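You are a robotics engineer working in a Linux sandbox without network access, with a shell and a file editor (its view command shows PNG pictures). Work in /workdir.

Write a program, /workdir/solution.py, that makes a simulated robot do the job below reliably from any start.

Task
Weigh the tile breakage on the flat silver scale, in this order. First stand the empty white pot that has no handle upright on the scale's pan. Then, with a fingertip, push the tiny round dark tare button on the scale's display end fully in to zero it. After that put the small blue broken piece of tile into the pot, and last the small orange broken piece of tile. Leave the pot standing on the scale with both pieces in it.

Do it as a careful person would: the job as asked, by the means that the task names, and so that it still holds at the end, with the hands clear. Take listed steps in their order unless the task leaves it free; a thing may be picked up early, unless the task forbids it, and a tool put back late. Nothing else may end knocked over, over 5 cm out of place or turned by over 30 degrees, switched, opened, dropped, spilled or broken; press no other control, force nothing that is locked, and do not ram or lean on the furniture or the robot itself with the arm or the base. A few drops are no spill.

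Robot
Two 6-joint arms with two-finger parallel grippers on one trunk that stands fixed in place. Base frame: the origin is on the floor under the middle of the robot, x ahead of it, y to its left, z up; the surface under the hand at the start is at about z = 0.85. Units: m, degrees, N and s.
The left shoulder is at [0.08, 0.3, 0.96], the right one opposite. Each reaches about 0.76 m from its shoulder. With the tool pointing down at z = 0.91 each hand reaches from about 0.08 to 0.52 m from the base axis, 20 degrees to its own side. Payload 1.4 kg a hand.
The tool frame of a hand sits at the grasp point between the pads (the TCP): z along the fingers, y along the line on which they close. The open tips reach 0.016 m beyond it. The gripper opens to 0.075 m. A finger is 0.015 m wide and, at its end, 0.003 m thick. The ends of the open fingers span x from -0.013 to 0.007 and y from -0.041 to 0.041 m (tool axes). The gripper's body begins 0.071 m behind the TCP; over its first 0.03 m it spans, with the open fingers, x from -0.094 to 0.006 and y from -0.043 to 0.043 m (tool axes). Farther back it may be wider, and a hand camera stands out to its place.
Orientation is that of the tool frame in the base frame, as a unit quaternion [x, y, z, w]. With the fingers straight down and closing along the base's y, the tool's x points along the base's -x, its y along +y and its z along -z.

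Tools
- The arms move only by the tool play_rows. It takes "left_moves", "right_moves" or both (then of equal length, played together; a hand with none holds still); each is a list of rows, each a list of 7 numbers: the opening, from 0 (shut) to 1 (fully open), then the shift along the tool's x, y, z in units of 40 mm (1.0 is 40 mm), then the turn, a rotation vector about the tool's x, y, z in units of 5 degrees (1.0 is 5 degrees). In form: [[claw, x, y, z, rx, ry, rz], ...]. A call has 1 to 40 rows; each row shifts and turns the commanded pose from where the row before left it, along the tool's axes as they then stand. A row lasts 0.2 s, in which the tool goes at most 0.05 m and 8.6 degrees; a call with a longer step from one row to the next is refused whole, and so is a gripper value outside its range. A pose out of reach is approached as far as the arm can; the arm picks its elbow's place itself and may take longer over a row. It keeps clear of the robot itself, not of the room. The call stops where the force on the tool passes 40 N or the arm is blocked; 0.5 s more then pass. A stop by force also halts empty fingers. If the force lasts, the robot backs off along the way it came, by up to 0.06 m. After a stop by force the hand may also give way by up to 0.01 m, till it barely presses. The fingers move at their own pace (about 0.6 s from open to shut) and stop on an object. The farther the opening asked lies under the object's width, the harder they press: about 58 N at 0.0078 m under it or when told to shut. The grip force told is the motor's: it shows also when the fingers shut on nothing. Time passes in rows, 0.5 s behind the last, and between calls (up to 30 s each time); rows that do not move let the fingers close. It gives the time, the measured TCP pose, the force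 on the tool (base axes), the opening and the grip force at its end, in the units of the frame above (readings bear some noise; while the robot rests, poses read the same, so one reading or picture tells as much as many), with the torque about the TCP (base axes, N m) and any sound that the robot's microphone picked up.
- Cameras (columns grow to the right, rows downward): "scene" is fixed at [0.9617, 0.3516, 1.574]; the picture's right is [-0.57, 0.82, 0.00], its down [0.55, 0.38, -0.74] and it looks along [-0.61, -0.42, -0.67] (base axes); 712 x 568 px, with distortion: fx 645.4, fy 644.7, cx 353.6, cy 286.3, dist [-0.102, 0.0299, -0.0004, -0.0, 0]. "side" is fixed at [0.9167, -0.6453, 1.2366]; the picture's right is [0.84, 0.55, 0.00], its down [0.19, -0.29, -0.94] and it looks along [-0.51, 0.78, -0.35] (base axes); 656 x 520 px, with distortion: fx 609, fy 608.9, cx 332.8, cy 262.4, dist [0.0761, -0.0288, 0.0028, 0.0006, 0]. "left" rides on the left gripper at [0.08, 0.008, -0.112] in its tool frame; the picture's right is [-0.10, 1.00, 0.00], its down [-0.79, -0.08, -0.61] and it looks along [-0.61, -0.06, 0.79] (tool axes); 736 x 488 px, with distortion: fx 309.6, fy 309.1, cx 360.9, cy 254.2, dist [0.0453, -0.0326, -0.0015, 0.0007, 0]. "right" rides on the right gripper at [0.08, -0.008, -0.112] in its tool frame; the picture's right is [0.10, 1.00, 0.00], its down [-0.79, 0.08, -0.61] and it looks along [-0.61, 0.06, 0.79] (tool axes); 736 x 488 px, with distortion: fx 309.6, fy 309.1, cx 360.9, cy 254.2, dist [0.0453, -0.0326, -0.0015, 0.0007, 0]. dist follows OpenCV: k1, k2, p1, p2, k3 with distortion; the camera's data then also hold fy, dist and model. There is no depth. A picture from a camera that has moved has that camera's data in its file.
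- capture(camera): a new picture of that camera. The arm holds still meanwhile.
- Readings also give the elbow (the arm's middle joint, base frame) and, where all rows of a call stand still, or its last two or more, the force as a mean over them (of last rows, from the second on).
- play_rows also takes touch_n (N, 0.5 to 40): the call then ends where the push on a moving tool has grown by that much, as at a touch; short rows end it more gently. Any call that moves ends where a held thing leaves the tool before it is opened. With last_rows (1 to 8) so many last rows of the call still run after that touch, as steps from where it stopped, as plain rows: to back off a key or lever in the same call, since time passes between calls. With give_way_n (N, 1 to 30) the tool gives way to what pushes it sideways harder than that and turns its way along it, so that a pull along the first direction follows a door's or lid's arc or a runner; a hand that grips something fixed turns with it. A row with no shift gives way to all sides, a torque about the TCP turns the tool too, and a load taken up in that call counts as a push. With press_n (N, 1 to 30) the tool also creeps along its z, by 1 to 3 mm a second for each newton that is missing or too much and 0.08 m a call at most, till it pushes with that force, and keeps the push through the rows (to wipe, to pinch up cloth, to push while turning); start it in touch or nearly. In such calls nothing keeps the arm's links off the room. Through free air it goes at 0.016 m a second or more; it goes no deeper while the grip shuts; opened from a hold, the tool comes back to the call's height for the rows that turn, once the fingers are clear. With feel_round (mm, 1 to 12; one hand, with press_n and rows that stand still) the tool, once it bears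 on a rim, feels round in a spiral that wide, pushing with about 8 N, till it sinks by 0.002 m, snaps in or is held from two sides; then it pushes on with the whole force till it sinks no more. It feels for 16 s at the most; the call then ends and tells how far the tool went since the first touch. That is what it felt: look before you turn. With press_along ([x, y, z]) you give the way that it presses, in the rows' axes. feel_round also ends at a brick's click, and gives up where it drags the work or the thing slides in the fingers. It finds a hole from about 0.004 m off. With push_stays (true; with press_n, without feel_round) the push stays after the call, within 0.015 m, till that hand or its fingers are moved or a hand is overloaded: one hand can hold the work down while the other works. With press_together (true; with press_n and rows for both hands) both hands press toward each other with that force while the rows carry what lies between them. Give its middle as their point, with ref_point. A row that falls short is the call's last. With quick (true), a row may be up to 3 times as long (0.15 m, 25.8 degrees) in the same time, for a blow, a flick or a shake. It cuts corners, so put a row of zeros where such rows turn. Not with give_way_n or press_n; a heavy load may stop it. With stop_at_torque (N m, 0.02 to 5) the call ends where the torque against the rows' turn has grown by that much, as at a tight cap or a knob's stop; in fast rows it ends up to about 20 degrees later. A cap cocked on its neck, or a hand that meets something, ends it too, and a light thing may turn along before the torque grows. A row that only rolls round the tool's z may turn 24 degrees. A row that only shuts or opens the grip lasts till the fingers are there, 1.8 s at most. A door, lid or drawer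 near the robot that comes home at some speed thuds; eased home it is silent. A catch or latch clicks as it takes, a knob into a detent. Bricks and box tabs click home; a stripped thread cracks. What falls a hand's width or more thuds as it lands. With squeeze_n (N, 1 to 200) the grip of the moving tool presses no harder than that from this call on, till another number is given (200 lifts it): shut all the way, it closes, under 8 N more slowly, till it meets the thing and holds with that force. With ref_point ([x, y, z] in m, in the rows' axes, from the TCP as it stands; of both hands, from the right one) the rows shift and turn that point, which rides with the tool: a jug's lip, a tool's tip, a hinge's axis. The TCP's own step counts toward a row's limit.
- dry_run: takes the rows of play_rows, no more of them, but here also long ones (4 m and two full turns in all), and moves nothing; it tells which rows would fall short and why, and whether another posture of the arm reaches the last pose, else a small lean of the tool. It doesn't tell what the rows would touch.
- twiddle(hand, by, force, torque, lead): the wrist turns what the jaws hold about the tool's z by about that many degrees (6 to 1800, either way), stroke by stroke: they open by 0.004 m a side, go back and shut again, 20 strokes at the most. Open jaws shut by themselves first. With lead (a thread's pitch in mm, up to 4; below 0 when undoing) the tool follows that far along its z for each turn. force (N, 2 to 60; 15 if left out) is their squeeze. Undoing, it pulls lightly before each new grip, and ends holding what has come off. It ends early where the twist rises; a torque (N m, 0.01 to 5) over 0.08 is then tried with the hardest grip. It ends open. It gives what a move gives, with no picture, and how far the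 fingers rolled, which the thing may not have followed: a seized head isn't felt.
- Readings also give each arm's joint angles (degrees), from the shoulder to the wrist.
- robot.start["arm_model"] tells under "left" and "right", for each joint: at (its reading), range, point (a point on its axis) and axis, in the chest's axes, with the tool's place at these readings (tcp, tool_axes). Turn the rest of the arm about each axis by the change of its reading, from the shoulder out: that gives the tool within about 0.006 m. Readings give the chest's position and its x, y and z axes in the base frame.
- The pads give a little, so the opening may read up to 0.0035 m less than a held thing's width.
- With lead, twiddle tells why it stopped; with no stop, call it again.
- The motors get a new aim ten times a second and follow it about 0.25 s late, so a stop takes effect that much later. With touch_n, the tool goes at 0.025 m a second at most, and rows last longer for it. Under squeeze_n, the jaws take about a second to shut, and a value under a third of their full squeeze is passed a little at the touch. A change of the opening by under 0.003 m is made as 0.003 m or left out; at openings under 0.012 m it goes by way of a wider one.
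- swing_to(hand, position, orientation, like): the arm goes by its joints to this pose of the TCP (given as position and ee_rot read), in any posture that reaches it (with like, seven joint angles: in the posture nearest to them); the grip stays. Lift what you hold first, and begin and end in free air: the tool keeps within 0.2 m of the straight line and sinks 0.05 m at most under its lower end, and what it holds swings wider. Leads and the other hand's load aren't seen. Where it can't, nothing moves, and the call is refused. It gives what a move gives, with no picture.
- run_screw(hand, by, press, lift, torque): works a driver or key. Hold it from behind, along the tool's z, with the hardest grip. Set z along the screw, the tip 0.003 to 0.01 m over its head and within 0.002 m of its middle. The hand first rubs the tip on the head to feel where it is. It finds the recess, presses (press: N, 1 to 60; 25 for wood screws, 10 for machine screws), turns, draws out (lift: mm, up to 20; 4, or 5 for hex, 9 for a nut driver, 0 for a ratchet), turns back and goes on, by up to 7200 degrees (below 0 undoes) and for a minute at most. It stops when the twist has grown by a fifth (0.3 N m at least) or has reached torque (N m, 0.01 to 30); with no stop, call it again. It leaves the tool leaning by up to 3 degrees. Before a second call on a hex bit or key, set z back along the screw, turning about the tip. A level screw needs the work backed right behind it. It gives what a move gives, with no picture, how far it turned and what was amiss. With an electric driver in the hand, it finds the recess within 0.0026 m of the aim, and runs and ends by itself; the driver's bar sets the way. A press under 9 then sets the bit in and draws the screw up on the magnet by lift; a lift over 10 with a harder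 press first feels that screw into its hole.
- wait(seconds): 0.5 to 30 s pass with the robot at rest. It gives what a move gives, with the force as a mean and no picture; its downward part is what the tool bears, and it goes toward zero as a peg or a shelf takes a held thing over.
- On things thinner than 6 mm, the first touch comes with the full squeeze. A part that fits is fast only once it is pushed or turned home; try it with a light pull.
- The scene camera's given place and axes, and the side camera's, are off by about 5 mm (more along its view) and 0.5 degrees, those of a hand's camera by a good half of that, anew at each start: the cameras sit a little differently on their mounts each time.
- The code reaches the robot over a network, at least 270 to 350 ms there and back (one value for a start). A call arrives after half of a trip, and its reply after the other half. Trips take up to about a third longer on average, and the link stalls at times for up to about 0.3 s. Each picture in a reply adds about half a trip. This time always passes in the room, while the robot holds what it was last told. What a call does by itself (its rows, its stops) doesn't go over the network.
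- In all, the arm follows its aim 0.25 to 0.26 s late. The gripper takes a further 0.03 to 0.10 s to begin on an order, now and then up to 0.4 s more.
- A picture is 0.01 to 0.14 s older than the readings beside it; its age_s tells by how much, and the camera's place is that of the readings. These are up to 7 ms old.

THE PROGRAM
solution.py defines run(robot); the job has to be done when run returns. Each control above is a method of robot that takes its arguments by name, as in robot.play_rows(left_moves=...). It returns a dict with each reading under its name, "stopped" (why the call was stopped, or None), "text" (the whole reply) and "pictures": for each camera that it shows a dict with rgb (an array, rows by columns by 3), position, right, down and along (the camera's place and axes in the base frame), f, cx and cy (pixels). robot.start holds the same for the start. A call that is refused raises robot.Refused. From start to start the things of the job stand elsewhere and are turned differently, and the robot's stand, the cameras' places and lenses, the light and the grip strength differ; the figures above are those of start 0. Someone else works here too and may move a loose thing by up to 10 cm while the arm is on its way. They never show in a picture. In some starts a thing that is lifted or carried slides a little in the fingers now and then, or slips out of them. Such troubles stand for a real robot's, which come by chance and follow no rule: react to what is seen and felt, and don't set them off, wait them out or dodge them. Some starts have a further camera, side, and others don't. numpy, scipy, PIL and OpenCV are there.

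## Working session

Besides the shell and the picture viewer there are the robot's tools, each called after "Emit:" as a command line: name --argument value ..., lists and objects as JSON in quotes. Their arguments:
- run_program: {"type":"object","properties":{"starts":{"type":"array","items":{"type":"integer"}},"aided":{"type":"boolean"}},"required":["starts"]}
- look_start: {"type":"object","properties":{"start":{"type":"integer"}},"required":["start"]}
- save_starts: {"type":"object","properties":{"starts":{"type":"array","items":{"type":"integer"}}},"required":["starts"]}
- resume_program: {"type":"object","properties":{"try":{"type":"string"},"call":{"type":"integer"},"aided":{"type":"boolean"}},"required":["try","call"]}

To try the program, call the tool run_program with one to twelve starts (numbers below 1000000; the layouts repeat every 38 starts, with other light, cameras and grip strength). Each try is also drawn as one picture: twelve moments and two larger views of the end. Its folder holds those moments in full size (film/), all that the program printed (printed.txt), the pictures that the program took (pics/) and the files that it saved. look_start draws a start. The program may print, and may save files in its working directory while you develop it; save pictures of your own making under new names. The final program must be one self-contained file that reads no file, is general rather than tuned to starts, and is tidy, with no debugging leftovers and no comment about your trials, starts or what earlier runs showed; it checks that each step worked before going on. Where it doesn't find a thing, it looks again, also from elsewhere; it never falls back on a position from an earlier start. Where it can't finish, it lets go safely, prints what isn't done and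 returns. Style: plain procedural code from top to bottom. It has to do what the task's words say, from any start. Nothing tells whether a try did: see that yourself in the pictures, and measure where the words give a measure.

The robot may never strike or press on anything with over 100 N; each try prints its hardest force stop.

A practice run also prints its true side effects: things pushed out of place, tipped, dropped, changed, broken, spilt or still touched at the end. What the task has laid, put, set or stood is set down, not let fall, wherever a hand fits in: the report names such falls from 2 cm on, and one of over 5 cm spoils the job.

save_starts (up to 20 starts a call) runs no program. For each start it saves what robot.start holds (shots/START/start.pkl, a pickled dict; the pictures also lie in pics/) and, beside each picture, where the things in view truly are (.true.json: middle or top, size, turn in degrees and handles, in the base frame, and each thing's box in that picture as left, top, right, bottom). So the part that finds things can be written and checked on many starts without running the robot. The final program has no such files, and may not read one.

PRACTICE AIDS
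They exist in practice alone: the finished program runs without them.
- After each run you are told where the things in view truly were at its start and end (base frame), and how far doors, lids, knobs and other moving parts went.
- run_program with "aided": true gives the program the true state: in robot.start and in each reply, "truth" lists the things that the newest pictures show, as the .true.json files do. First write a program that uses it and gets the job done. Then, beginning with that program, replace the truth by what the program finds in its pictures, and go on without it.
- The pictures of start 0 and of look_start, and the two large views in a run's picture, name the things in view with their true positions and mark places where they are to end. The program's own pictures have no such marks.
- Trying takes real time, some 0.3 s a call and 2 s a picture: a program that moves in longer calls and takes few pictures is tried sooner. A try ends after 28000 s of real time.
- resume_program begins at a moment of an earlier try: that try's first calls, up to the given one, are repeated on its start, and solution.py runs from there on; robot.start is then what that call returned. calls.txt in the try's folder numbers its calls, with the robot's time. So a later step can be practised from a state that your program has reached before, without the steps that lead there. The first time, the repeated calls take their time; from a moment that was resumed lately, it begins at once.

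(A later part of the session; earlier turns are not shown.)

```bash
cd /workdir; ls; ls runs | tail -20; wc -l src/*; cat dev/build.sh; cat dev/wrap.py
```

```text
__pycache__
dev
pics
runs
shots
solution.py
src
start0
007_start0
007_start23
008_start10
008_start2
008_start3
008_start4
008_start5
008_start7
008_start8
008_start9
009_start11
009_start13
009_start14
009_start16
009_start17
009_start18
009_start19
009_start21
009_start3
009_start8
  136 src/10_head.py
  137 src/20_motion.py
  240 src/30_vision.py
  154 src/40_find.py
  308 src/50_job.py
  975 total
#!/bin/sh
cd /workdir
if [ "$1" = final ]; then cat src/*.py > solution.py; else cat src/*.py dev/wrap.py > solution.py; fi
python3 -m py_compile solution.py && wc -l solution.py


# ---- development wrapper
import pickle as _pk, time as _tm, sys as _sys, traceback as _tb
_LOG=[]
_NOTES=[]
def dbg(*a):
    _NOTES.append(f'[{len(_LOG)-1}] '+' '.join(str(np.round(x,4).tolist()) if isinstance(x,(np.ndarray,float,np.floating)) else str(x) for x in a))
class _Spy:
    def __init__(s,r): s._r=r; s.start=r.start; s.Refused=r.Refused
    def __getattr__(s,n):
        f=getattr(s._r,n)
        def g(**k):
            r=f(**k); _LOG.append((n,k,r))
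            if r.get('stopped'): dbg('STOPPED',r['stopped'])
            if 'heard' in r.get('text',''): dbg('HEARD',[l for l in r['text'].split('\n') if 'heard' in l])
            return r
        return g
_FITS=[]
def _trace(name,show):
    f=globals()[name]
    def g(*a,**k):
        try: r=f(*a,**k)
        except Setback as e:
            dbg(name,'SETBACK',e); raise
        s=show(r,*a,**k)
        if s is not None: dbg(name,*s)
        return r
    globals()[name]=g
def _showfit(r,view,outline,guess,*a,**k):
    who=_sys._getframe(2).f_code.co_name
    if who=='<listcomp>': who=_sys._getframe(3).f_code.co_name
    if who=='search': return None
    nm=outline.__name__.split('_')[0] if outline.__name__!='outline' else outline(np.array([0,0,1.]))[0][0]
    flip=outline.__name__=='outline' and not any(np.array_equal(c.cell_contents,PIECE) for c in outline.__closure__)
    if flip: nm+='F'
    _FITS.append((len(_LOG)-1,who,nm,guess,r[0],r[1],view.position,view.axes))
    return (who,nm,'q %.2f'%r[1],'moved',np.round((r[0]-guess)[:3]*1000,1),'yaw %.1f'%np.degrees(r[0][3]-guess[3]),'lean',np.round(np.degrees(r[0][4:]),1))
_trace('fit',_showfit)
_trace('search',lambda r,v,t,*a:(t.name,[(np.round(p[:2],3).tolist(),round(float(q),2)) for p,q,_ in best_first(r)[:3]]))
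_trace('same_figures',lambda r,a,b:(r,float(cv2.matchTemplate(a,b[4:-4,4:-4],cv2.TM_CCOEFF_NORMED).max()),'std',float(a.std()),float(b.std())))
_trace('plan_pinch',lambda r,rig,p:('open',r[2],'tilt %.0f'%np.degrees(np.arccos(-r[1][2,2])),'roll %.0f'%np.degrees(np.arcsin(r[1][2,1])),'dir %.0f'%np.degrees(np.arctan2(r[1][1,1],r[1][0,1]))))
_trace('deepest_place',lambda r,pts:(r,'lowest',r[2]+pts[:,2].min()))
_trace('set_fingers',lambda r,rig,h,o:(h,o,gap(rig,h)) if o==0 else None)
_trace('close_in',lambda r,rig,h,t,*a:(t.name,'tilt %.0f'%np.degrees(np.arccos(-tool_pose(rig,h)[1][2,2]))))
_trace('pot_is_on_pan',lambda r,rig,v:(r,rig.pot.seen is not None and relative(rig.scale.seen,placed(rig.pot.seen,-POT_HEIGHT*UP))-PAN_MIDDLE))
_trace('fell_beside_pot',lambda r,*a:(r,))
_run=run
def run(robot):
    _LOG.append(('start',{},robot.start))
    try: _run(_Spy(robot))
    except Exception: dbg(_tb.format_exc()); raise
    finally:
        _pk.dump(_LOG,open('log.pkl','wb')); _pk.dump(_FITS,open('fits.pkl','wb')); open('notes.txt','w').write('\n'.join(_NOTES)+'\n')
```

```bash
cd /workdir; cat src/10_head.py src/20_motion.py
```

```text
"""Weigh the tile breakage: pot on the scale, tare, blue piece in, orange piece in.

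The left hand carries the pot by its rim; the right hand presses the button and carries the
pieces. The fixed cameras tell roughly where things are. Each last approach is steered by
fitting the thing's outline in the hand's own camera, which is first calibrated against the
fingers. Lengths are in metres and angles in radians, unless they are named otherwise.

A thing's pose is [x, y, z, yaw, lean about x, lean about y]. In a hand's camera the lean
also takes up the difference between the hand's true and its read orientation.
"""
from itertools import product
from types import SimpleNamespace

import cv2
import numpy as np
from scipy.spatial.transform import Rotation

UP = np.array([0.0, 0.0, 1.0])
BENCH = 0.85
TRAVEL = 1.05  # at this height a hand and its load clear the pot on the scale
ROUNDS = 16  # steps of the job, with those that have to be done again
SURE = 0.55  # the least quality at which the fit of an outline is believed
# The part of the bench that is searched, as the middles of square cells.
CELL = 0.2
CELLS = np.array(list(product((0.35, 0.55, 0.75), np.arange(-0.5, 0.51, CELL), [BENCH])))

# The pot; its origin is the middle of the rim.
POT_HEIGHT, POT_RIM, POT_WALL, POT_TAPER, POT_FOOT = 0.115, 0.050, 0.004, 0.068, 0.0432
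# The scale; its origin is the middle of its top, x points away from the display end.
SCALE_HEIGHT, SCALE_HALF = 0.018, np.array([0.1095, 0.0846])
PAN_MIDDLE = np.array([0.017, 0.0, 0.0])
BUTTON, BUTTON_RADIUS, BUTTON_RISE = np.array([-0.087, -0.055, 0.0]), 0.0091, 0.003
DISPLAY = np.array([[-99.5, -30.2, 0], [-99.5, 30.2, 0], [-75, 30.2, 0], [-75, -30.2, 0]]) / 1000
# A piece of tile; its origin is on the top face, x runs along the longest side.
PIECE_HEIGHT = 0.018
PIECE = np.array([[-32.5, -22, 0], [32.6, -22, 0], [9.7, 21.8, 0], [-24.5, 11, 0]]) / 1000

# The gripper, in tool axes. A finger's outline is as its camera sees it, with y from the pad.
OPEN = 0.075
FINGER = np.array([[6.7, 19.2, -40.1], [6.7, 7.3, -11.6], [6.7, 2.5, 15.1], [6.7, 0, 15.1],
                   [-5.4, 0, 14.9], [-22.9, 0, -8.1], [-38.2, 0, -33.1]]) / 1000
TIP, PAD, CAMERA = FINGER[3], np.array([-0.001, 0.0, 0.008]), np.array([0.08, 0.0, -0.112])

# How each kind of line shows: the gains for an inner side that is brighter, greener or warmer
# than the outer one, for a step of brightness either way, and for a thin bright streak.
GAINS = {"edge": (0, 0, 0, 10, 0), "ridge": (0, 0, 0, 0, 14), "crease": (0, 0, 0, 7, 28),
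         "bright": (12, 0, 0, 0, 0), "dark": (-5, 0, 0, 0, 0), "finger": (-8, 0, 0, 0, 0),
         "display": (0, 25, 0, 4, 0), "blue": (0, 12, -2.5, 0, 0), "orange": (0, -10, 3, 0, 0)}


class Setback(Exception):
    """Something went wrong; the step is to be tried again from how things now stand."""


# ---------------------------------------------------------------- geometry

def unit(v):
    return v / (np.linalg.norm(v, axis=-1, keepdims=True) + 1e-12)


def along(heading):
    return np.array([np.cos(heading), np.sin(heading), 0.0])


def turn(vector):
    return cv2.Rodrigues(np.asarray(vector, float))[0]


def turn_between(start, end):
    """Rotation vector, in base axes, that takes one orientation to the other."""
    return Rotation.from_matrix(end @ start.T).as_rotvec()


def lean_of(pose):
    return turn([pose[4], pose[5], 0.0])


def axes_of(pose):
    return lean_of(pose) @ turn(pose[3] * UP)


def placed(pose, points):
    return points @ axes_of(pose).T + pose[:3]


def relative(pose, points):
    return (points - pose[:3]) @ axes_of(pose)


def tool_axes(heading, tilt, roll=0.0):
    """Fingers down and tilted towards the heading; with no roll they close on a level line."""
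    return turn(heading * UP) @ turn([roll, 0.0, 0.0]) @ turn([0.0, np.pi - tilt, 0.0])


def grid(half, step, heights=(0.0,)):
    steps = np.arange(-half, half + 1e-9, step)
    return np.array(np.meshgrid(steps, steps, heights)).reshape(3, -1).T


def arc(middle, radius, first=0.0, last=2 * np.pi, count=16):
    angles = np.linspace(first, last, count + 1)
    radius = radius / np.cos((last - first) / count / 2)
    return middle + radius * np.c_[np.cos(angles), np.sin(angles), 0 * angles]


def side_normals(corners):
    """Outward normals of a level polygon whose corners run anticlockwise."""
    return unit(np.cross(np.roll(corners, -1, 0) - corners, UP))


def hand_points(opening):
    """Points on the fingers, the gripper's body and its camera, in tool axes."""
    back = np.arange(-TIP[2], 0.07, 0.004)
    front = np.interp(back, [-0.015, 0.008, 0.033, 0.066], [-0.0054, -0.023, -0.038, -0.06])
    thick = np.interp(back, [-0.015, 0.012, 0.04, 0.05], [0.003, 0.0073, 0.019, 0.025])
    finger = np.vstack([np.c_[front + share * (TIP[0] - front), opening / 2 + part * thick, -back]
                        for share, part in ((0, 0), (0, 0.5), (0.5, 0.75), (1, 1), (1, 0))])
    body = list(product(np.linspace(-0.094, 0.006, 6), np.linspace(-0.045, 0.045, 5), (-0.071, -0.1)))
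    camera = CAMERA + list(product((-0.04, -0.018, 0.018), (-0.026, 0.026), (-0.018, 0.018)))
    return np.vstack([finger, finger * [1, -1, 1], body, camera])


def room(points, things):
    """How far these points stay from the things, each taken as an upright prism."""
    least = np.inf
    for thing in things:
        local, normals = relative(thing.pose, points), side_normals(thing.shape.corners)
        beside = local @ normals.T - np.sum(thing.shape.corners * normals, 1)
        least = min(least, np.maximum(beside.max(1), local[:, 2]).min())
    return least


def lies_on(pose, thing):
    return room(np.array([[*pose[:2], BENCH]]), [thing]) < 0


# ---------------------------------------------------------------- the arms

def arm_of(start, hand):
    """The six moving joints of an arm, in the base frame."""
    model = start["arm_model"][hand]
    chest, axes = np.array(start["chest position"]), np.array(start["chest axes"])
    used = [i for i, (low, high) in enumerate(model["range"]) if high > low]
    return SimpleNamespace(
        at=np.radians(model["at"])[used], limits=np.radians(model["range"])[used],
        points=np.array(model["point"])[used] @ axes + chest,
        directions=unit(np.array(model["axis"])[used] @ axes),
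        tcp=np.array(model["tcp"]) @ axes + chest,
        tool=Rotation.from_matrix((np.array(model["tool_axes"]) @ axes).T).as_matrix())


def in_reach(rig, hand, position, axes, bend=0.65):
    """Whether the arm gets to a pose with some degrees to spare at every joint."""
    arm = rig.arms[hand]
    low, high = arm.limits[:, 0] + 0.06, arm.limits[:, 1] - 0.06
    low[2] = bend  # a nearly straight elbow follows small corrections badly
    angles = np.clip(arm.at, low, high)
    for _ in range(30):
        rotation, shift, points, directions = np.eye(3), np.zeros(3), [], []
        for point, direction, change in zip(arm.points, arm.directions, angles - arm.at):
            points.append(rotation @ point + shift)
            directions.append(rotation @ direction)
            rotation = rotation @ turn(direction * change)
            shift = points[-1] - rotation @ point
        tcp = rotation @ arm.tcp + shift
        error = np.r_[position - tcp, 0.3 * turn_between(rotation @ arm.tool, axes)]
        if np.linalg.norm(error) < 5e-4:
            return True
        directions = np.array(directions)
        jacobian = np.r_[np.cross(directions, tcp - np.array(points)).T, 0.3 * directions.T]
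        step = np.linalg.solve(jacobian.T @ jacobian + 2e-5 * np.eye(6), jacobian.T @ error)
        angles = np.clip(angles + step / max(1.0, np.abs(step).max() / 0.4), low, high)
    return False


def bearing(rig, hand, position):
    """Heading from the shoulder to a place."""
    x, y = position[:2] - rig.arms[hand].points[0, :2]
    return np.arctan2(y, x)


def leaned(rig, hand, position, axes, bend=0.65):
    """These axes, leaned outwards no more than the arm needs to reach the place."""
    hinge = np.cross(along(bearing(rig, hand, position)), UP)
    for angle in np.radians(np.arange(0, 70, 2)):
        if in_reach(rig, hand, position, turn(angle * hinge) @ axes, bend):
            return turn(angle * hinge) @ axes
    raise Setback(f"a place is out of the {hand} arm's reach")


def tool_pose(rig, hand):
    return (np.array(rig.reading[hand + "_position"]),
            Rotation.from_quat(rig.reading[hand + "_ee_rot"]).as_matrix())


def gap(rig, hand):
    return rig.reading[hand + "_finger_gap"]


def holding(rig, hand):
    return rig.opening[hand] == 0 and gap(rig, hand) > 0.002


def move(rig, hand, position, axes, step=0.025):
    """Go straight to a pose, to within the joints' friction, in rows of at most this length.

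    The way is taken from the readings, so the arm's sag is made up for. The rows are in the
    commanded axes, which are therefore kept track of.
    """
    now, now_axes = tool_pose(rig, hand)
    shift, rotation = position - now, turn_between(now_axes, axes)
    commanded, rows = rig.commanded[hand], []
    count = int(np.ceil(max(np.linalg.norm(shift) / step, np.linalg.norm(rotation) / (4 * step), 1)))
    for _ in range(count):
        rows.append([rig.opening[hand] / OPEN, *(commanded.T @ shift / count / 0.04),
                     *(np.degrees(commanded.T @ rotation) / count / 5)])
        commanded = turn(rotation / count) @ commanded
    for first in range(0, count, 40):
        rig.reading = rig.robot.play_rows(**{hand + "_moves": np.array(rows[first:first + 40]).tolist()})
        if rig.reading["stopped"]:
            rig.commanded[hand] = tool_pose(rig, hand)[1]
            raise Setback(rig.reading["stopped"])
    rig.commanded[hand] = commanded
    if np.linalg.norm(tool_pose(rig, hand)[0] - position) > 0.06:
        raise Setback(f"the {hand} hand fell short")


def settle(rig, hand, position, axes, within, step=0.008):
    """Go to a pose, correcting by the readings. A descent goes in stages, so as not to overshoot."""
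    for _ in range(4):
        now, now_axes = tool_pose(rig, hand)
        angle = np.linalg.norm(turn_between(now_axes, axes))
        if np.linalg.norm(position - now) < within and angle < 0.02 + 4 * within:
            break
        move(rig, hand, position + 0.4 * max(now[2] - position[2] - 0.008, 0) * UP, axes, step)


def rise(rig, hand, height):
    """Go straight up to a height: the first centimetres without turning, if the arm can."""
    position, axes = tool_pose(rig, hand)
    if height - position[2] > 0.06:
        move(rig, hand, position + 0.04 * UP, leaned(rig, hand, position + 0.04 * UP, axes, 0.5), 0.014)
    if height - position[2] > 0.012:
        position[2] = height
        settle(rig, hand, position, leaned(rig, hand, position, axes), 0.015, 0.02)


def travel(rig, hand, position, axes):
    """Go to a pose by way of the height at which nothing is in the way."""
    rise(rig, hand, TRAVEL)
    above = np.r_[position[:2], max(position[2], TRAVEL)]
    settle(rig, hand, above, leaned(rig, hand, above, axes), 0.02, 0.025)
    if position[2] < TRAVEL - 0.005:
        move(rig, hand, position, leaned(rig, hand, position, axes), 0.02)


def park(rig, hand):
    position = np.array([0.28, 0.45 if hand == "left" else -0.45, TRAVEL])
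    travel(rig, hand, position, tool_axes(bearing(rig, hand, position), np.radians(15)))


def set_fingers(rig, hand, opening):
    if abs(opening - rig.opening[hand]) > 1e-6:
        rig.opening[hand] = min(opening, OPEN)
        rows = [[rig.opening[hand] / OPEN, 0, 0, 0, 0, 0, 0]] * 3
        rig.reading = rig.robot.play_rows(**{hand + "_moves": rows}, squeeze_n=30)


def let_go(rig, hand):
    set_fingers(rig, hand, gap(rig, hand) + 0.02)
    rise(rig, hand, TRAVEL)
```

```bash
cd /workdir; cat src/30_vision.py src/40_find.py
```

```text
# ---------------------------------------------------------------- pictures

def make_view(picture):
    """An undistorted picture with its camera. The fourth channel marks usable pixels."""
    lens = np.array([[picture["f"], 0, picture["cx"]],
                     [0, picture.get("fy", picture["f"]), picture["cy"]], [0, 0, 1.0]])
    distortion = np.array(picture.get("dist", np.zeros(5)), float)
    rgb = cv2.undistort(picture["rgb"], lens, distortion)
    usable = cv2.undistort(np.ones(rgb.shape[:2], np.float32), lens, distortion) > 0.99
    usable = cv2.erode(usable.astype(np.uint8), np.ones((5, 5), np.uint8), borderValue=0)
    smooth = cv2.GaussianBlur(rgb.astype(np.float32), (0, 0), 0.7)
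    red, green, blue = cv2.split(0.85 * np.log(smooth + 15) - 0.2 * np.log(270 - smooth))  # spreads highlights
    channels = np.dstack([(red + green + blue) / 3, green - 0.6 * red - 0.4 * blue, red - blue, usable])
    axes = Rotation.from_matrix(np.array([picture[k] for k in ("right", "down", "along")]).T)
    return SimpleNamespace(channels=channels.astype(np.float32), lens=lens, axes=axes.as_matrix(),
                           position=np.array(picture["position"]), tool=None)


def pixels(view, points):
    seen = (points - view.position) @ view.axes @ view.lens.T
    return seen[..., :2] / np.maximum(seen[..., 2:], 1e-3)


def pixels_per_metre(view, place):
    return view.lens[0, 0] / np.linalg.norm(place[:3] - view.position)


def sample(view, at):
    return cv2.remap(view.channels, np.clip(at, -9, 9999).astype(np.float32), None, cv2.INTER_LINEAR)


def calibrate_mount(rig, hand, view):
    """Find how the hand's camera truly sits, from where it shows the fingers."""
    position, axes = tool_pose(rig, hand)
    local = SimpleNamespace(channels=view.channels, lens=view.lens, axes=axes.T @ view.axes,
                            position=axes.T @ (view.position - position))
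    outline = finger_outline(gap(rig, hand))
    shifts = grid(0.01, 0.00125, np.arange(-0.01, 0.0101, 0.00125))
    start = np.r_[shifts[scores(local, outline, np.zeros(6), shifts, 2.5).argmax()], 0, 0, 0]
    pose, quality = refine(local, outline, start, np.zeros(6), np.full(6, 0.003))
    if quality > rig.mounts[hand].quality:
        rig.mounts[hand] = SimpleNamespace(pose=pose, quality=quality)


def look(rig, camera, load=None):
    """A new view. A hand's camera is corrected for its mount; the gripper and its load are masked."""
    view = make_view(rig.robot.capture(camera=camera)["pictures"][camera])
    if camera not in rig.arms:
        return view
    if rig.mounts[camera].quality < 0.95 and gap(rig, camera) > OPEN - 0.001:
        calibrate_mount(rig, camera, view)
    position, axes = view.tool = tool_pose(rig, camera)
    mount = rig.mounts[camera].pose
    correction = axes @ axes_of(mount).T @ axes.T
    view.axes = correction @ view.axes
    view.position = position + correction @ (view.position - position - axes @ mount[:3])
    half = gap(rig, camera) / 2
    root = [[0.007, 0.024, -0.045], [0.007, 0.025, -0.066], [-0.06, 0, -0.066], [-0.06, 0.025, -0.066]]
    body = [[x, y, z] for x, z in ((0.007, -0.056), (-0.09, -0.066), (0.03, -0.09)) for y in (0.01, -half)]
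    mask = np.zeros(view.channels.shape[:2], np.uint8)
    parts = [(part + np.array([0, half, 0])) * [1, side, 1]
             for part in (FINGER[1:6], np.r_[FINGER[[1, 5]], root], body) for side in (-1, 1)]
    for part in parts + ([] if load is None else [load]):
        corners = pixels(view, part @ axes.T + position)
        cv2.fillConvexPoly(mask, cv2.convexHull(np.round(corners).astype(np.int32)), 1)
    view.channels[..., 3] *= 1 - cv2.dilate(mask, np.ones((7, 7), np.uint8))
    return view


# ---------------------------------------------------------------- outlines
# An outline is a function of the eye's place in the thing's own axes. It lists marks:
# (kind, point, direction of the line there, a point on the line's inner side, weight).

def line(kind, corners, inside, spacing, weight=1.0):
    marks = []
    for a, b in zip(corners[:-1], corners[1:]):
        count = max(1, round(np.linalg.norm(b - a) / spacing))
        marks += [(kind, a + (i + 0.5) / count * (b - a), b - a, inside, weight) for i in range(count)]
    return marks


def finger_outline(opening):
    marks = []
    for side in (-1, 1):
        corners = (FINGER + [0, opening / 2, 0]) * [1, side, 1]
        for part, weight in ((corners[:3], 1), (corners[2:4], 3), (corners[3:], 1)):
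            marks += line("finger", part, corners.mean(0), 0.004, weight)
    return lambda eye: marks


def pot_outline(eye):
    outer = POT_RIM + 0.0014
    towards = np.arctan2(eye[1], eye[0])
    spread = np.arccos(np.clip((outer + POT_TAPER * eye[2]) / np.hypot(eye[0], eye[1]), -1, 0.98))
    marks = line("ridge", arc(0 * UP, POT_RIM, count=48), 0 * UP, 1)
    for angle in (towards - spread, towards + spread):
        out = np.array([np.cos(angle), np.sin(angle), 0])
        flank = [out * (outer - POT_TAPER * depth) - depth * UP for depth in (0.008, 0.1)]
        marks += line("edge", flank, -0.05 * UP, 0.008, 0.6)
    foot = arc(-0.1114 * UP, POT_FOOT, towards - 0.8 * spread, towards + 0.8 * spread, 12)
    return marks + line("bright", foot, -0.08 * UP, 1, 0.8)


def scale_outline(eye):
    rounding = 0.018
    corners = np.vstack([
        arc(np.r_[signs * (SCALE_HALF - rounding), -0.0024], rounding,
            k * np.pi / 2, (k + 1) * np.pi / 2, 3)
        for k, signs in enumerate(np.array([[1, 1], [-1, 1], [-1, -1], [1, -1]]))])
    return (line("dark", arc(BUTTON, BUTTON_RADIUS), BUTTON, 1, 1.5)
            + line("display", DISPLAY[[0, 1, 2, 3, 0]], DISPLAY.mean(0), 0.005)
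            + line("edge", np.r_[corners, corners[:1]], 0 * UP, 0.012, 0.5))


def piece_outline(colour, corners):
    def outline(eye):
        facing = np.sum(side_normals(corners) * unit(eye - corners), 1) > 0.03
        marks, down = [], -PIECE_HEIGHT * UP
        for i, (a, b) in enumerate(zip(corners, np.roll(corners, -1, 0))):
            if facing[i]:
                marks += line("crease", [a, b], 0 * UP, 0.004, 0.6)
                marks += line(colour, [a + down, b + down], down / 2, 0.004)
            else:
                marks += line(colour, [a, b], down / 2, 0.004)
            if facing[i] != facing[i - 1]:
                marks += line(colour, [a, a + down], down / 2, 0.004)
        return marks
    return outline


# ---------------------------------------------------------------- fitting outlines

def draw_marks(view, outline, pose):
    """An outline's marks in a view, with their outward normals in the picture."""
    kinds, *rest = zip(*outline(relative(pose, view.position)))
    points, directions, insides, weights = (np.array(values, float) for values in rest)
    at = pixels(view, placed(pose, points))
    normals = unit(pixels(view, placed(pose, points + 1e-4 * unit(directions))) - at)[:, ::-1] * [1, -1]
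    normals[np.sum(normals * (at - pixels(view, placed(pose, insides))), 1) < 0] *= -1
    rim_width = np.clip(0.0024 * pixels_per_metre(view, pose), 2, 4)
    return SimpleNamespace(gains=np.array([GAINS[kind] for kind in kinds], np.float32), points=points,
                           weights=weights, at=at, normals=normals,
                           least_width=rim_width * (np.array(kinds) == "ridge"))


def strength(view, marks, at, width):
    """How clearly each mark shows at these pixels (1 is clear), and whether it can be seen.

    What changes along a line counts against it, which keeps clutter from passing for one.
    """
    across = marks.normals * np.maximum(width, marks.least_width)[:, None]
    along = across[:, ::-1] * [1, -1]
    inner, middle, outer = (sample(view, at + side * across) for side in (-1, 0, 1))
    step, drift = inner - outer, sample(view, at + along) - sample(view, at - along)
    signed, signed_drift = (np.einsum("...ij,ij->...i", d[..., :3], marks.gains[:, :3]) for d in (step, drift))
    either = np.abs(step[..., 0]) - np.abs(drift[..., 0])
    streak = middle[..., 0] - (inner[..., 0] + outer[..., 0]) / 2 - np.abs(step[..., 0]) / 4
    value = np.max([signed - np.abs(signed_drift), either * marks.gains[:, 3], streak * marks.gains[:, 4]], 0)
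    visible = np.minimum(inner[..., 3], outer[..., 3]) > 0.99
    return np.maximum(value, 0) * visible, visible


def scores(view, outline, pose, shifts, width, every=1):
    """How well the outline fits at each shift of the pose, going by every so many of its marks."""
    marks = draw_marks(view, lambda eye: outline(eye)[::every], pose)
    value, visible = strength(view, marks, pixels(view, placed(pose, marks.points) + shifts[:, None]), width)
    return np.where(visible, np.minimum(value, 1), 0.2) @ marks.weights / marks.weights.sum()


def nearest_lines(view, marks, reach):
    """For each mark: pixels to the best line near it, its clearness, and whether it is in sight."""
    offsets = np.arange(-2 * reach, 2 * reach + 0.01, 0.5)
    value, visible = strength(view, marks, marks.at + offsets[:, None, None] * marks.normals, 1.2)
    inner = value[1:-1]
    peaks = (inner >= value[:-2]) & (inner > value[2:]) & visible[:-2] & visible[2:]
    merit = peaks * np.minimum(inner, np.sqrt(inner)) * np.exp(-0.5 * (offsets[1:-1, None] / reach) ** 2)
    best, each = merit.argmax(0) + 1, np.arange(value.shape[1])
    a, b, c = (value[best + k, each] for k in (-1, 0, 1))
    offset = offsets[best] + 0.25 * np.clip((c - a) / np.maximum(2 * b - a - c, 1e-6), -1, 1)
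    return offset, np.minimum(b, 1) * (merit.max(0) > 0), visible[len(offsets) // 2]


def refine(view, outline, pose, prior, spread, in_sight=0.6):
    """Pull the outline onto the picture's lines. Returns the pose and a quality from 0 to 1.

    The quality drops where less than the given share of the outline is in sight.
    """
    for reach in (6, 3.5, 2, 1.5):
        marks = draw_marks(view, outline, pose)
        offset, clearness, _ = nearest_lines(view, marks, reach)
        moved = [pixels(view, placed(pose + 1e-5 * d, marks.points)) - marks.at for d in np.eye(6)]
        jacobian = np.sum(np.array(moved) * marks.normals, 2).T / 1e-5
        change = np.zeros(6)
        for _ in range(4):
            weight = marks.weights * clearness / (1 + (2 * (offset - jacobian @ change) / reach) ** 2)
            change = np.linalg.solve(jacobian.T @ (weight[:, None] * jacobian) + np.diag(spread ** -2.0),
                                     jacobian.T @ (weight * offset) + (prior - pose) / spread ** 2)
        pose = pose + change
    marks = draw_marks(view, outline, pose)
    offset, clearness, visible = nearest_lines(view, marks, 1.5)
    support = marks.weights @ (clearness * np.exp(-0.5 * (offset / 1.2) ** 2))
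    return pose, support / max(marks.weights @ visible, in_sight * marks.weights.sum())


def fit(view, outline, guess, half, yaws=(0.0,), in_sight=0.6):
    """Find a thing within `half` of a guess, turned by any of the yaws. Returns its pose and the quality."""
    def refined(start):
        return refine(view, outline, start, np.r_[guess[:3], start[3], guess[4:]], spread, in_sight)

    by_hand = view.tool is not None
    spread = np.array([0.05, 0.05, 0.012, 0.2, 0.05, 0.05] if by_hand else [0.05, 0.05, 0.003, 0.2, 0.01, 0.01])
    shifts = grid(half, 0.003, np.arange(-0.012, 0.013, 0.006) if by_hand else (0.0,))
    starts = []
    for yaw in yaws:
        start = guess + [0, 0, 0, yaw, 0, 0]
        score = scores(view, outline, start, shifts, 3.0 if by_hand else 2.0)
        starts += [(start + np.r_[shifts[k], 0, 0, 0], score[k]) for k in np.argsort(-score)[:3]]
    best = best_first([refined(start) for start, _ in best_first(starts)[:5]])[0]
    jolts = np.random.default_rng(0).normal(size=(8 if by_hand else 0, 6))
    for jolt in jolts * [0.001, 0.001, 0.001, 0.03, 0.04, 0.04]:
        best = best_first([best, refined(best[0] + jolt)])[0]
    return best


def best_first(found):
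    return sorted(found, key=lambda result: -result[1])


def levelled(view, seen):
    """A pose that a hand saw, turned about the TCP so that it stands level."""
    tcp = view.tool[0]
    return np.r_[tcp + lean_of(seen).T @ (seen[:3] - tcp), seen[3], 0, 0]


def as_seen(view, pose, lean):
    """How a level pose shows to a hand that sees the world with this lean."""
    tcp = view.tool[0]
    return np.r_[tcp + turn([*lean, 0.0]) @ (pose[:3] - tcp), pose[3], lean]


# ---------------------------------------------------------------- finding things

def make_thing(name, shapes, height, step, turns):
    """A thing of the job, with a shape for each side that it may lie on.

    A search for it goes in steps of this length and through so many turns.
    """
    shapes = [SimpleNamespace(outline=outline, corners=corners) for outline, corners in shapes]
    return SimpleNamespace(name=name, shapes=shapes, shape=shapes[0], height=height, step=step,
                           yaws=np.arange(turns) * 2 * np.pi / turns, pose=None, seen=None)


def make_rig(robot):
    """All that is known about the robot, the things and how far the job has come."""
    rig = SimpleNamespace(robot=robot, reading=robot.start, arms={}, commanded={}, opening={},
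                          mounts={}, leans={}, picked_at={},
                          figures=None, on_pan=False, zeroed=False, last_act=None)
    for hand in ("left", "right"):
        rig.arms[hand] = arm_of(robot.start, hand)
        rig.commanded[hand] = tool_pose(rig, hand)[1]
        rig.opening[hand] = OPEN
        rig.mounts[hand] = SimpleNamespace(pose=np.zeros(6), quality=0.0)
        rig.leans[hand] = np.zeros(2)
    rig.fixed_cameras = [name for name in robot.start["pictures"] if name not in rig.arms]
    rim = arc(0 * UP, POT_RIM + POT_WALL / 2)[:-1]
    top = np.array([[1, 1, 0], [-1, 1, 0], [-1, -1, 0], [1, -1, 0]]) * np.r_[SCALE_HALF, 0]
    faces = (PIECE, PIECE[::-1] * [1, -1, 1])
    rig.pot = make_thing("pot", [(pot_outline, rim)], POT_HEIGHT, 0.003, 1)
    rig.scale = make_thing("scale", [(scale_outline, top)], SCALE_HEIGHT, 0.008, 36)
    rig.pieces = [make_thing(colour + " piece", [(piece_outline(colour, face), face) for face in faces],
                             PIECE_HEIGHT, 0.006, 18) for colour in ("blue", "orange")]
    return rig


def search(view, thing, cells, count):
    """Look for a thing all over these square cells. Returns (pose, quality, shape) of the best places."""
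    shifts, found = grid(CELL / 2, thing.step), []
    cells = cells + thing.height * UP
    places = np.vstack([cell + shifts for cell in cells])
    widths = [max(2.0, 0.8 * thing.step * pixels_per_metre(view, cell)) for cell in cells]
    for shape in thing.shapes:
        values = np.max([np.concatenate([scores(view, shape.outline, np.r_[cell, yaw, 0, 0], shifts, width, 3)
                                         for cell, width in zip(cells, widths)]) for yaw in thing.yaws], 0)
        for _ in range(count):
            place = places[values.argmax()]
            values[np.linalg.norm(places - place, axis=1) < 0.025] = -1
            guess = np.r_[place, 0, 0, 0]
            found.append((*fit(view, shape.outline, guess, 0.012, thing.yaws, in_sight=0.85), shape))
    return found


def spot(rig, hand, view, thing, any_way_round=False):
    """Bring a thing's pose up to date from a hand's view. Returns whether it was seen.

    Where it doesn't fit well at its last place, the bench round about is searched.
    """
    guess = as_seen(view, thing.pose, rig.leans[hand])
    shapes, yaws = (thing.shapes, thing.yaws) if any_way_round else ([thing.shape], [0.0])
    found = [(*fit(view, shape.outline, guess, 0.024, yaws), shape) for shape in shapes]
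    if best_first(found)[0][1] < SURE + 0.08:
        cells = guess[:3] - thing.height * UP + grid(CELL / 2, CELL)
        found += [result for result in search(view, thing, cells, 3)
                  if np.linalg.norm(result[0][:3] - guess[:3]) < 0.15]
    seen, quality, shape = best_first(found)[0]
    if quality >= SURE:
        thing.seen, thing.pose, thing.shape = seen, levelled(view, seen), shape
    return quality >= SURE


def look_at(rig, hand, thing):
    """Take a hand's camera to where it shows a thing clear of the fingers."""
    target = thing.pose[:3] - thing.height / 2 * UP
    slant = 0.28 if thing in rig.pieces else 0.5
    for tilt in np.radians(np.arange(20, 60, 3)):
        axes = tool_axes(bearing(rig, hand, target), tilt)
        ray, eye = axes @ [-slant, 0, 1], axes @ CAMERA
        position = target + ray * (TRAVEL + eye[2] - target[2]) / ray[2] - eye
        if in_reach(rig, hand, position, axes):
            travel(rig, hand, position, axes)
            break
    return look(rig, hand)


def go_see(rig, hand, thing):
    """Look at a thing with a hand, following it if it has moved. Returns the view, or None."""
    for _ in range(3):
        before = thing.pose
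        view = look_at(rig, hand, thing)
        if not spot(rig, hand, view, thing, any_way_round=True):
            return None
        if np.linalg.norm(thing.pose[:3] - before[:3]) < 0.04:
            if thing not in rig.pieces:
                rig.leans[hand] = thing.seen[4:]
            return view
    return None


def survey(rig, things):
    """With the hands out of the way, list for each thing where the fixed cameras would put it."""
    for hand in rig.arms:
        if not holding(rig, hand):
            park(rig, hand)
    views = [look(rig, camera) for camera in rig.fixed_cameras]
    found = [best_first(sum((search(view, thing, CELLS, 4) for view in views), [])) for thing in things]
    return [[np.r_[pose[:4], 0, 0] for pose, _, _ in results] for results in found]


def find(rig, hand, thing):
    """Leave a hand looking at a thing: where it was, where the fixed cameras show it, or anywhere."""
    def leads():
        yield thing.pose
        yield from survey(rig, [thing])[0][:4]
        own_side = CELLS[CELLS[:, 1] * (1 if hand == "left" else -1) > -CELL]
        yield from (np.r_[cell + thing.height * UP, 0, 0, 0] for cell in own_side)

    last_known = thing.pose
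    for lead in leads():
        thing.pose = lead
        view = go_see(rig, hand, thing)
        if view:
            return view
    thing.pose = last_known
    raise Setback(f"the {thing.name} is nowhere to be seen")


def aim(rig, hand, thing, point, axes):
    """A tool pose that is given in a thing's axes, as the hand's readings are to show it."""
    return placed(thing.pose, point), turn([*rig.leans[hand], 0.0]) @ axes_of(thing.pose) @ axes


def close_in(rig, hand, thing, point, axes, heights, within, load=None):
    """Bring the tool down over a pose given in the thing's axes, looking again at each height.

    The joints' friction swallows small corrections, so after a miss the hand backs off and
    comes down anew.
    """
    def goal(height):
        position, wanted = aim(rig, hand, thing, point + height * UP, axes)
        return position, leaned(rig, hand, position, wanted, 0.5)

    planned = placed(thing.pose, point + 0.02 * axes.T)
    travel(rig, hand, *goal(heights[0]))
    for attempt in range(4):
        for height in heights:
            settle(rig, hand, *goal(height), within=0.0025 + 0.25 * (height - heights[-1]))
            seen = spot(rig, hand, look(rig, hand, load), thing)
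            if not seen or np.abs(placed(thing.pose, point + 0.02 * axes.T) - planned).max() > 0.04:
                raise Setback(f"the {thing.name} is no longer where it was")
        if np.linalg.norm(goal(heights[-1])[0] - tool_pose(rig, hand)[0]) < within + 0.001 * attempt:
            return
        heights = (heights[-1] + 0.025, heights[-1])
    raise Setback(f"the hand did not get to the {thing.name}")
```

```bash
cd /workdir; cat src/50_job.py
```

```text
# ---------------------------------------------------------------- the pot

def pot_grip(heading, tilt):
    """The tool's pose, in the pot's axes, with the pads flat on the wall at the left of the rim."""
    axes = tool_axes(heading, tilt, -np.arctan(POT_TAPER))
    return (POT_RIM - 0.001) * along(heading + np.pi / 2) - 0.013 * UP - axes @ PAD, axes


def pick_pot(rig):
    """Take the pot by the rim, at a tilt with which the arm also reaches over the pan.

    Returns the rim's middle in tool axes.
    """
    hand = "left"
    find(rig, hand, rig.pot)
    places = [rig.pot.pose[:3], placed(rig.scale.pose, PAN_MIDDLE + POT_HEIGHT * UP)]
    for tilt in np.radians(np.arange(30, 66, 2)):
        grips = [pot_grip(bearing(rig, hand, place), tilt) for place in places]
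        if all(in_reach(rig, hand, place + point + 0.04 * UP, axes, 0.5)
               for place, (point, axes) in zip(places, grips)):
            break
    set_fingers(rig, hand, 0.04)
    # From lower down the camera would see the rim edge on.
    close_in(rig, hand, rig.pot, *grips[0], (0.08, 0.055), 0.01)
    rig.leans[hand] = rig.pot.seen[4:]
    settle(rig, hand, *aim(rig, hand, rig.pot, *grips[0]), 0.003)
    set_fingers(rig, hand, 0.0)
    position, axes = rig.picked_at[hand] = tool_pose(rig, hand)
    if not 0.002 < gap(rig, hand) < 0.012:
        let_go(rig, hand)
        raise Setback("the fingers missed the pot's wall")
    return (rig.pot.pose[:3] - position) @ axes


def carry_pot(rig, position, axes):
    """Take the pot over a place, just high enough to clear the scale."""
    hand = "left"
    now, now_axes = tool_pose(rig, hand)
    height = rig.picked_at[hand][0][2] + SCALE_HEIGHT + 0.025
    settle(rig, hand, np.r_[now[:2], height], now_axes, 0.006, 0.01)
    move(rig, hand, np.r_[position[:2], height], axes, 0.02)


def stand_pot(rig, rim_in_hand):
    """Set the held pot down on the pan, as the right hand's camera directs."""
    hand = "left"
    pan = placed(rig.scale.pose, PAN_MIDDLE)
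    swing = bearing(rig, hand, pan) - bearing(rig, hand, rig.pot.pose)
    axes = turn(swing * UP) @ tool_pose(rig, hand)[1]
    carry_pot(rig, pan - axes @ rim_in_hand, axes)
    for _ in range(6):
        view = find(rig, "right", rig.scale)
        position, axes = tool_pose(rig, hand)
        guess = as_seen(view, np.r_[position + axes @ rim_in_hand, 0, 0, 0], rig.leans["right"])
        seen, quality = fit(view, pot_outline, guess, 0.036)
        if quality < SURE or not holding(rig, hand):
            raise Setback("the pot is not to be seen in the hand")
        foot = relative(rig.scale.seen, placed(seen, arc(-POT_HEIGHT * UP, POT_FOOT)[:-1]))
        aside, height = (PAN_MIDDLE - foot.mean(0)) * [1, 1, 0], foot[:, 2].min()
        if np.linalg.norm(aside) < 0.012 and height < 0.003:
            move(rig, hand, position - 0.003 * UP, axes)
            let_go(rig, hand)
            rig.pot.pose = np.r_[placed(rig.scale.pose, PAN_MIDDLE + POT_HEIGHT * UP), 0, 0, 0]
            return
        down = height if np.linalg.norm(aside) < 0.01 else height - 0.012
        position += axes_of(rig.scale.pose) @ aside - down * UP
        if not in_reach(rig, hand, position, axes, 0.3):
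            break
        settle(rig, hand, position, axes, 0.003)
    raise Setback("the pot does not come down on the pan")


# ---------------------------------------------------------------- the button

def plan_press(rig):
    """The tool's pose, in the scale's axes, with the fingertip on the button and clear of the pot."""
    button = BUTTON + BUTTON_RISE * UP
    heading = bearing(rig, "right", placed(rig.scale.pose, button)) - rig.scale.pose[3]
    for clearance, aside, tilt in product((0.03, 0.015), (0, -25, 25, -50, 50), (38, 44, 48)):
        axes = tool_axes(heading + np.radians(aside), np.radians(tilt))
        point = button - axes @ TIP
        if (room(placed(rig.scale.pose, point + hand_points(0.0) @ axes.T), [rig.pot]) > clearance
                and in_reach(rig, "right", *aim(rig, "right", rig.scale, point + 0.02 * UP, axes))):
            return point, axes
    raise Setback("the fingertip cannot get at the button")


def press_tare(rig):
    """Push the button in with the tip of the shut fingers."""
    hand = "right"
    point, axes = plan_press(rig)
    set_fingers(rig, hand, 0.0)
    close_in(rig, hand, rig.scale, point, axes, (0.04, 0.01), 0.004)
    # The wrist gives under the push and would let the tip slide ahead, so it leads back a little.
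    way = -unit(UP + 0.2 * unit(tool_pose(rig, hand)[1][:, 2] * [1, 1, 0]))
    rig.reading = rig.robot.play_rows(right_moves=[[0.0] * 7] * 16, press_n=6,
                                      press_along=(way @ rig.commanded[hand]).tolist())
    rig.last_act = "press"


# ---------------------------------------------------------------- the pieces

def piece_grips(corners):
    """Ways to pinch a piece between a side and the corner opposite: (middle, direction, width)."""
    for a, b, normal in zip(corners, np.roll(corners, -1, 0), side_normals(corners)):
        corner = corners[(corners @ normal).argmin()]
        width = (a - corner) @ normal
        if 0.2 < (corner - a) @ (b - a) / np.sum((b - a) ** 2) < 0.8:
            middle, across = corner + width / 2 * normal, np.cross(UP, normal)
            middle += 0.25 * across * (across @ (corners.mean(0) - middle))
            yield middle, np.arctan2(normal[1], normal[0]), width


def plan_pinch(rig, piece):
    """The easiest grip on a piece that the arm reaches with room to spare, in the piece's axes."""
    hand, options = "right", []
    ahead = bearing(rig, hand, piece.pose) - piece.pose[3]
    for (middle, direction, width), side, skew, tilt, roll in product(
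            piece_grips(piece.shape.corners), (-90, 90), range(-20, 21, 10), range(-10, 51, 6), (0, -7, 7)):
        heading = direction + np.radians(side + skew)
        swing = np.degrees(np.arccos(np.cos(heading - ahead)))
        cost = 1200 * width + 0.04 * skew ** 2 + 0.002 * swing ** 2 + 0.01 * (tilt - 22) ** 2 + 2 * abs(roll)
        if swing < 110:
            options.append((cost, middle, width, tool_axes(heading, np.radians(tilt), np.radians(roll))))
    options.sort(key=lambda option: option[0])
    others = [other for other in [rig.scale] + rig.pieces if other is not piece and not lies_on(piece.pose, other)]
    for bend, (_, middle, width, axes) in product((0.72, 0.5), options):
        opening = min(width + 0.02, OPEN)
        points = (hand_points(opening) - PAD) @ axes.T + middle
        lift = (0.0075 - piece.height - points[:, 2].min()) * UP
        point, points = middle - axes @ PAD + lift, placed(piece.pose, points + lift)
        if (room(points, [piece]) > 0.004 and room(points, others) > 0.006 and room(points, [rig.pot]) > 0.015
                and in_reach(rig, hand, *aim(rig, hand, piece, point, axes), bend)):
            return point, axes, opening
    raise Setback(f"the fingers cannot get at the {piece.name}")


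def pick_piece(rig, piece):
    hand = "right"
    view = find(rig, hand, piece)
    for other in rig.pieces:
        if other is not piece:
            spot(rig, hand, view, other, any_way_round=True)
    point, axes, opening = plan_pinch(rig, piece)
    set_fingers(rig, hand, opening)
    close_in(rig, hand, piece, point, axes, (0.045, 0.0), 0.005)
    set_fingers(rig, hand, 0.0)
    rig.picked_at[hand] = tool_pose(rig, hand)
    if gap(rig, hand) < 0.03:
        let_go(rig, hand)
        raise Setback(f"the fingers missed the {piece.name}")
    rig.last_act = "lift"
    rise(rig, hand, TRAVEL)


def held_corners(rig, view, piece):
    """The corners of the held piece in tool axes, as the view shows them."""
    (position, axes), (start, start_axes) = view.tool, rig.picked_at["right"]
    back = start_axes @ axes.T
    as_picked = SimpleNamespace(channels=view.channels, lens=view.lens, tool=(start, start_axes),
                                axes=back @ view.axes, position=start + back @ (view.position - position))
    seen, quality = fit(as_picked, piece.shape.outline, piece.seen, 0.018, np.radians(range(-20, 21, 10)))
    corners = np.r_[piece.shape.corners, piece.shape.corners - piece.height * UP]
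    return (placed(seen if quality > SURE else piece.seen, corners) - start) @ start_axes


def deepest_place(points):
    """Where to put the TCP, from the rim's middle, so that these points go deepest into the pot."""
    shifts = grid(0.03, 0.002)
    radii = np.linalg.norm(shifts[:, None, :2] + points[:, :2], axis=2)
    for margin in (0.007, 0.005, 0.003):
        depths = (POT_RIM - POT_WALL / 2 - margin - radii) / POT_TAPER
        over_wall = radii < POT_RIM + POT_WALL + 2 * margin
        lowest = np.where(depths > 0, -depths, np.where(over_wall, margin, -POT_HEIGHT / 2))
        heights = (lowest - points[:, 2]).max(1)
        if heights.min() + points[:, 2].min() < -0.015:
            break
    return shifts[heights.argmin()] + heights.min() * UP


def lower_piece(rig, piece):
    """Lower the held piece into the pot as far as the fingers fit, and let it go."""
    hand = "right"
    load = held_corners(rig, look(rig, hand), piece)
    heading = bearing(rig, hand, rig.pot.pose)
    above = rig.pot.pose[:3] + 0.03 * UP + 0.015 * along(heading)
    axes = leaned(rig, hand, above, tool_axes(heading, np.radians(10)))
    opening = min(gap(rig, hand) + 0.008, OPEN)
    points = np.r_[hand_points(opening), load] @ axes.T
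    point = deepest_place(points)
    over = max(0.012 - point[2] - points[:, 2].min(), 0.0)
    close_in(rig, hand, rig.pot, point, axes, (over + 0.025, over), 0.006, load)
    settle(rig, hand, placed(rig.pot.pose, point), tool_pose(rig, hand)[1], 0.005)
    if not holding(rig, hand):
        raise Setback(f"the {piece.name} slipped out")
    set_fingers(rig, hand, opening)
    rig.last_act = "release"


# ---------------------------------------------------------------- how things stand

def read_display(rig, view):
    """The figures on the scale's display, seen square on."""
    near, far = DISPLAY.min(0) + 0.002, DISPLAY.max(0) - 0.002
    x, y = np.meshgrid(np.arange(near[0], far[0], 0.0005), np.arange(near[1], far[1], 0.0005))
    return sample(view, pixels(view, placed(rig.scale.seen, np.dstack([x, y, 0 * x]))))[..., 0].copy()


def same_figures(one, other):
    return cv2.matchTemplate(one, other[4:-4, 4:-4], cv2.TM_CCOEFF_NORMED).max() > 0.7


def pot_is_on_pan(rig, view):
    """Whether the pot stands upright on the pan: well inside it, until the scale is zeroed."""
    last_known = rig.pot.pose
    rig.pot.pose = np.r_[placed(rig.scale.pose, PAN_MIDDLE + POT_HEIGHT * UP), 0, 0, 0]
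    if not spot(rig, "right", view, rig.pot):
        rig.pot.pose = last_known
        return False
    rim, foot = relative(rig.scale.seen, placed(rig.pot.seen, np.array([0 * UP, -POT_HEIGHT * UP])))
    allowed = 0.022 if rig.last_act is None else 0.032
    return np.abs(foot - PAN_MIDDLE).max() < allowed and np.linalg.norm((rim - foot)[:2]) < 0.02


def fell_beside_pot(rig, view, piece):
    """Whether any camera shows the piece lying on the scale; if so, its place is noted."""
    views = [view] + [look(rig, camera) for camera in rig.fixed_cameras]
    cells = rig.scale.pose[:3] + grid(0.02, 0.04)
    for pose, quality, _ in best_first(sum((search(each, piece, cells, 2) for each in views), [])):
        if quality >= SURE and lies_on(pose, rig.scale):
            piece.pose = np.r_[pose[:4], 0, 0]
            return True
    return False


def look_round(rig):
    """Find all things, and note how the empty scale shows zero."""
    things = [rig.pot, rig.scale, *rig.pieces]
    for thing, poses in zip(things, survey(rig, things)):
        thing.pose = poses[0]
    rig.figures = read_display(rig, find(rig, "right", rig.scale))


def take_stock(rig):
    """Look at the pot and the display to see whether the last step has worked."""
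    view = find(rig, "right", rig.scale)
    figures = read_display(rig, view)
    rig.on_pan = pot_is_on_pan(rig, view)
    if not rig.on_pan:
        return
    if same_figures(figures, rig.figures):
        rig.zeroed = rig.zeroed or rig.last_act == "press"
    elif rig.last_act == "release" or (rig.last_act == "lift" and not fell_beside_pot(rig, view, rig.pieces[0])):
        rig.pieces.pop(0)
        rig.figures, rig.last_act = figures, "weigh"


# ---------------------------------------------------------------- the job

def clear_hands(rig):
    """Set down what a hand still holds where it came from; lift and open both hands."""
    for hand in rig.arms:
        if holding(rig, hand):
            position, axes = rig.picked_at[hand]
            if hand == "left":
                carry_pot(rig, position, axes)
            else:
                travel(rig, hand, position + 0.04 * UP, axes)
            settle(rig, hand, position, axes, 0.003)
            let_go(rig, hand)
        rise(rig, hand, TRAVEL)
        set_fingers(rig, hand, OPEN)
    park(rig, "left")


def left_to_do(rig):
    return (["stand the pot on the scale"] * (not rig.on_pan) + ["zero the scale"] * (not rig.zeroed)
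            + [f"put the {piece.name} into the pot" for piece in rig.pieces])


def run(robot):
    rig = make_rig(robot)
    for _ in range(ROUNDS):
        try:
            clear_hands(rig)
            if rig.figures is None:
                look_round(rig)
            take_stock(rig)
            if not rig.on_pan:
                stand_pot(rig, pick_pot(rig))
            elif not rig.zeroed:
                press_tare(rig)
            elif rig.pieces:
                pick_piece(rig, rig.pieces[0])
                lower_piece(rig, rig.pieces[0])
            else:
                break
        except (Setback, robot.Refused) as trouble:
            print(f"Setback: {trouble}")
    for _ in range(3):
        try:
            clear_hands(rig)
            park(rig, "right")
            break
        except (Setback, robot.Refused) as trouble:
            print(f"The hands are not clear yet: {trouble}")
    if left_to_do(rig):
        print("Not done: " + "; ".join(left_to_do(rig)))
```

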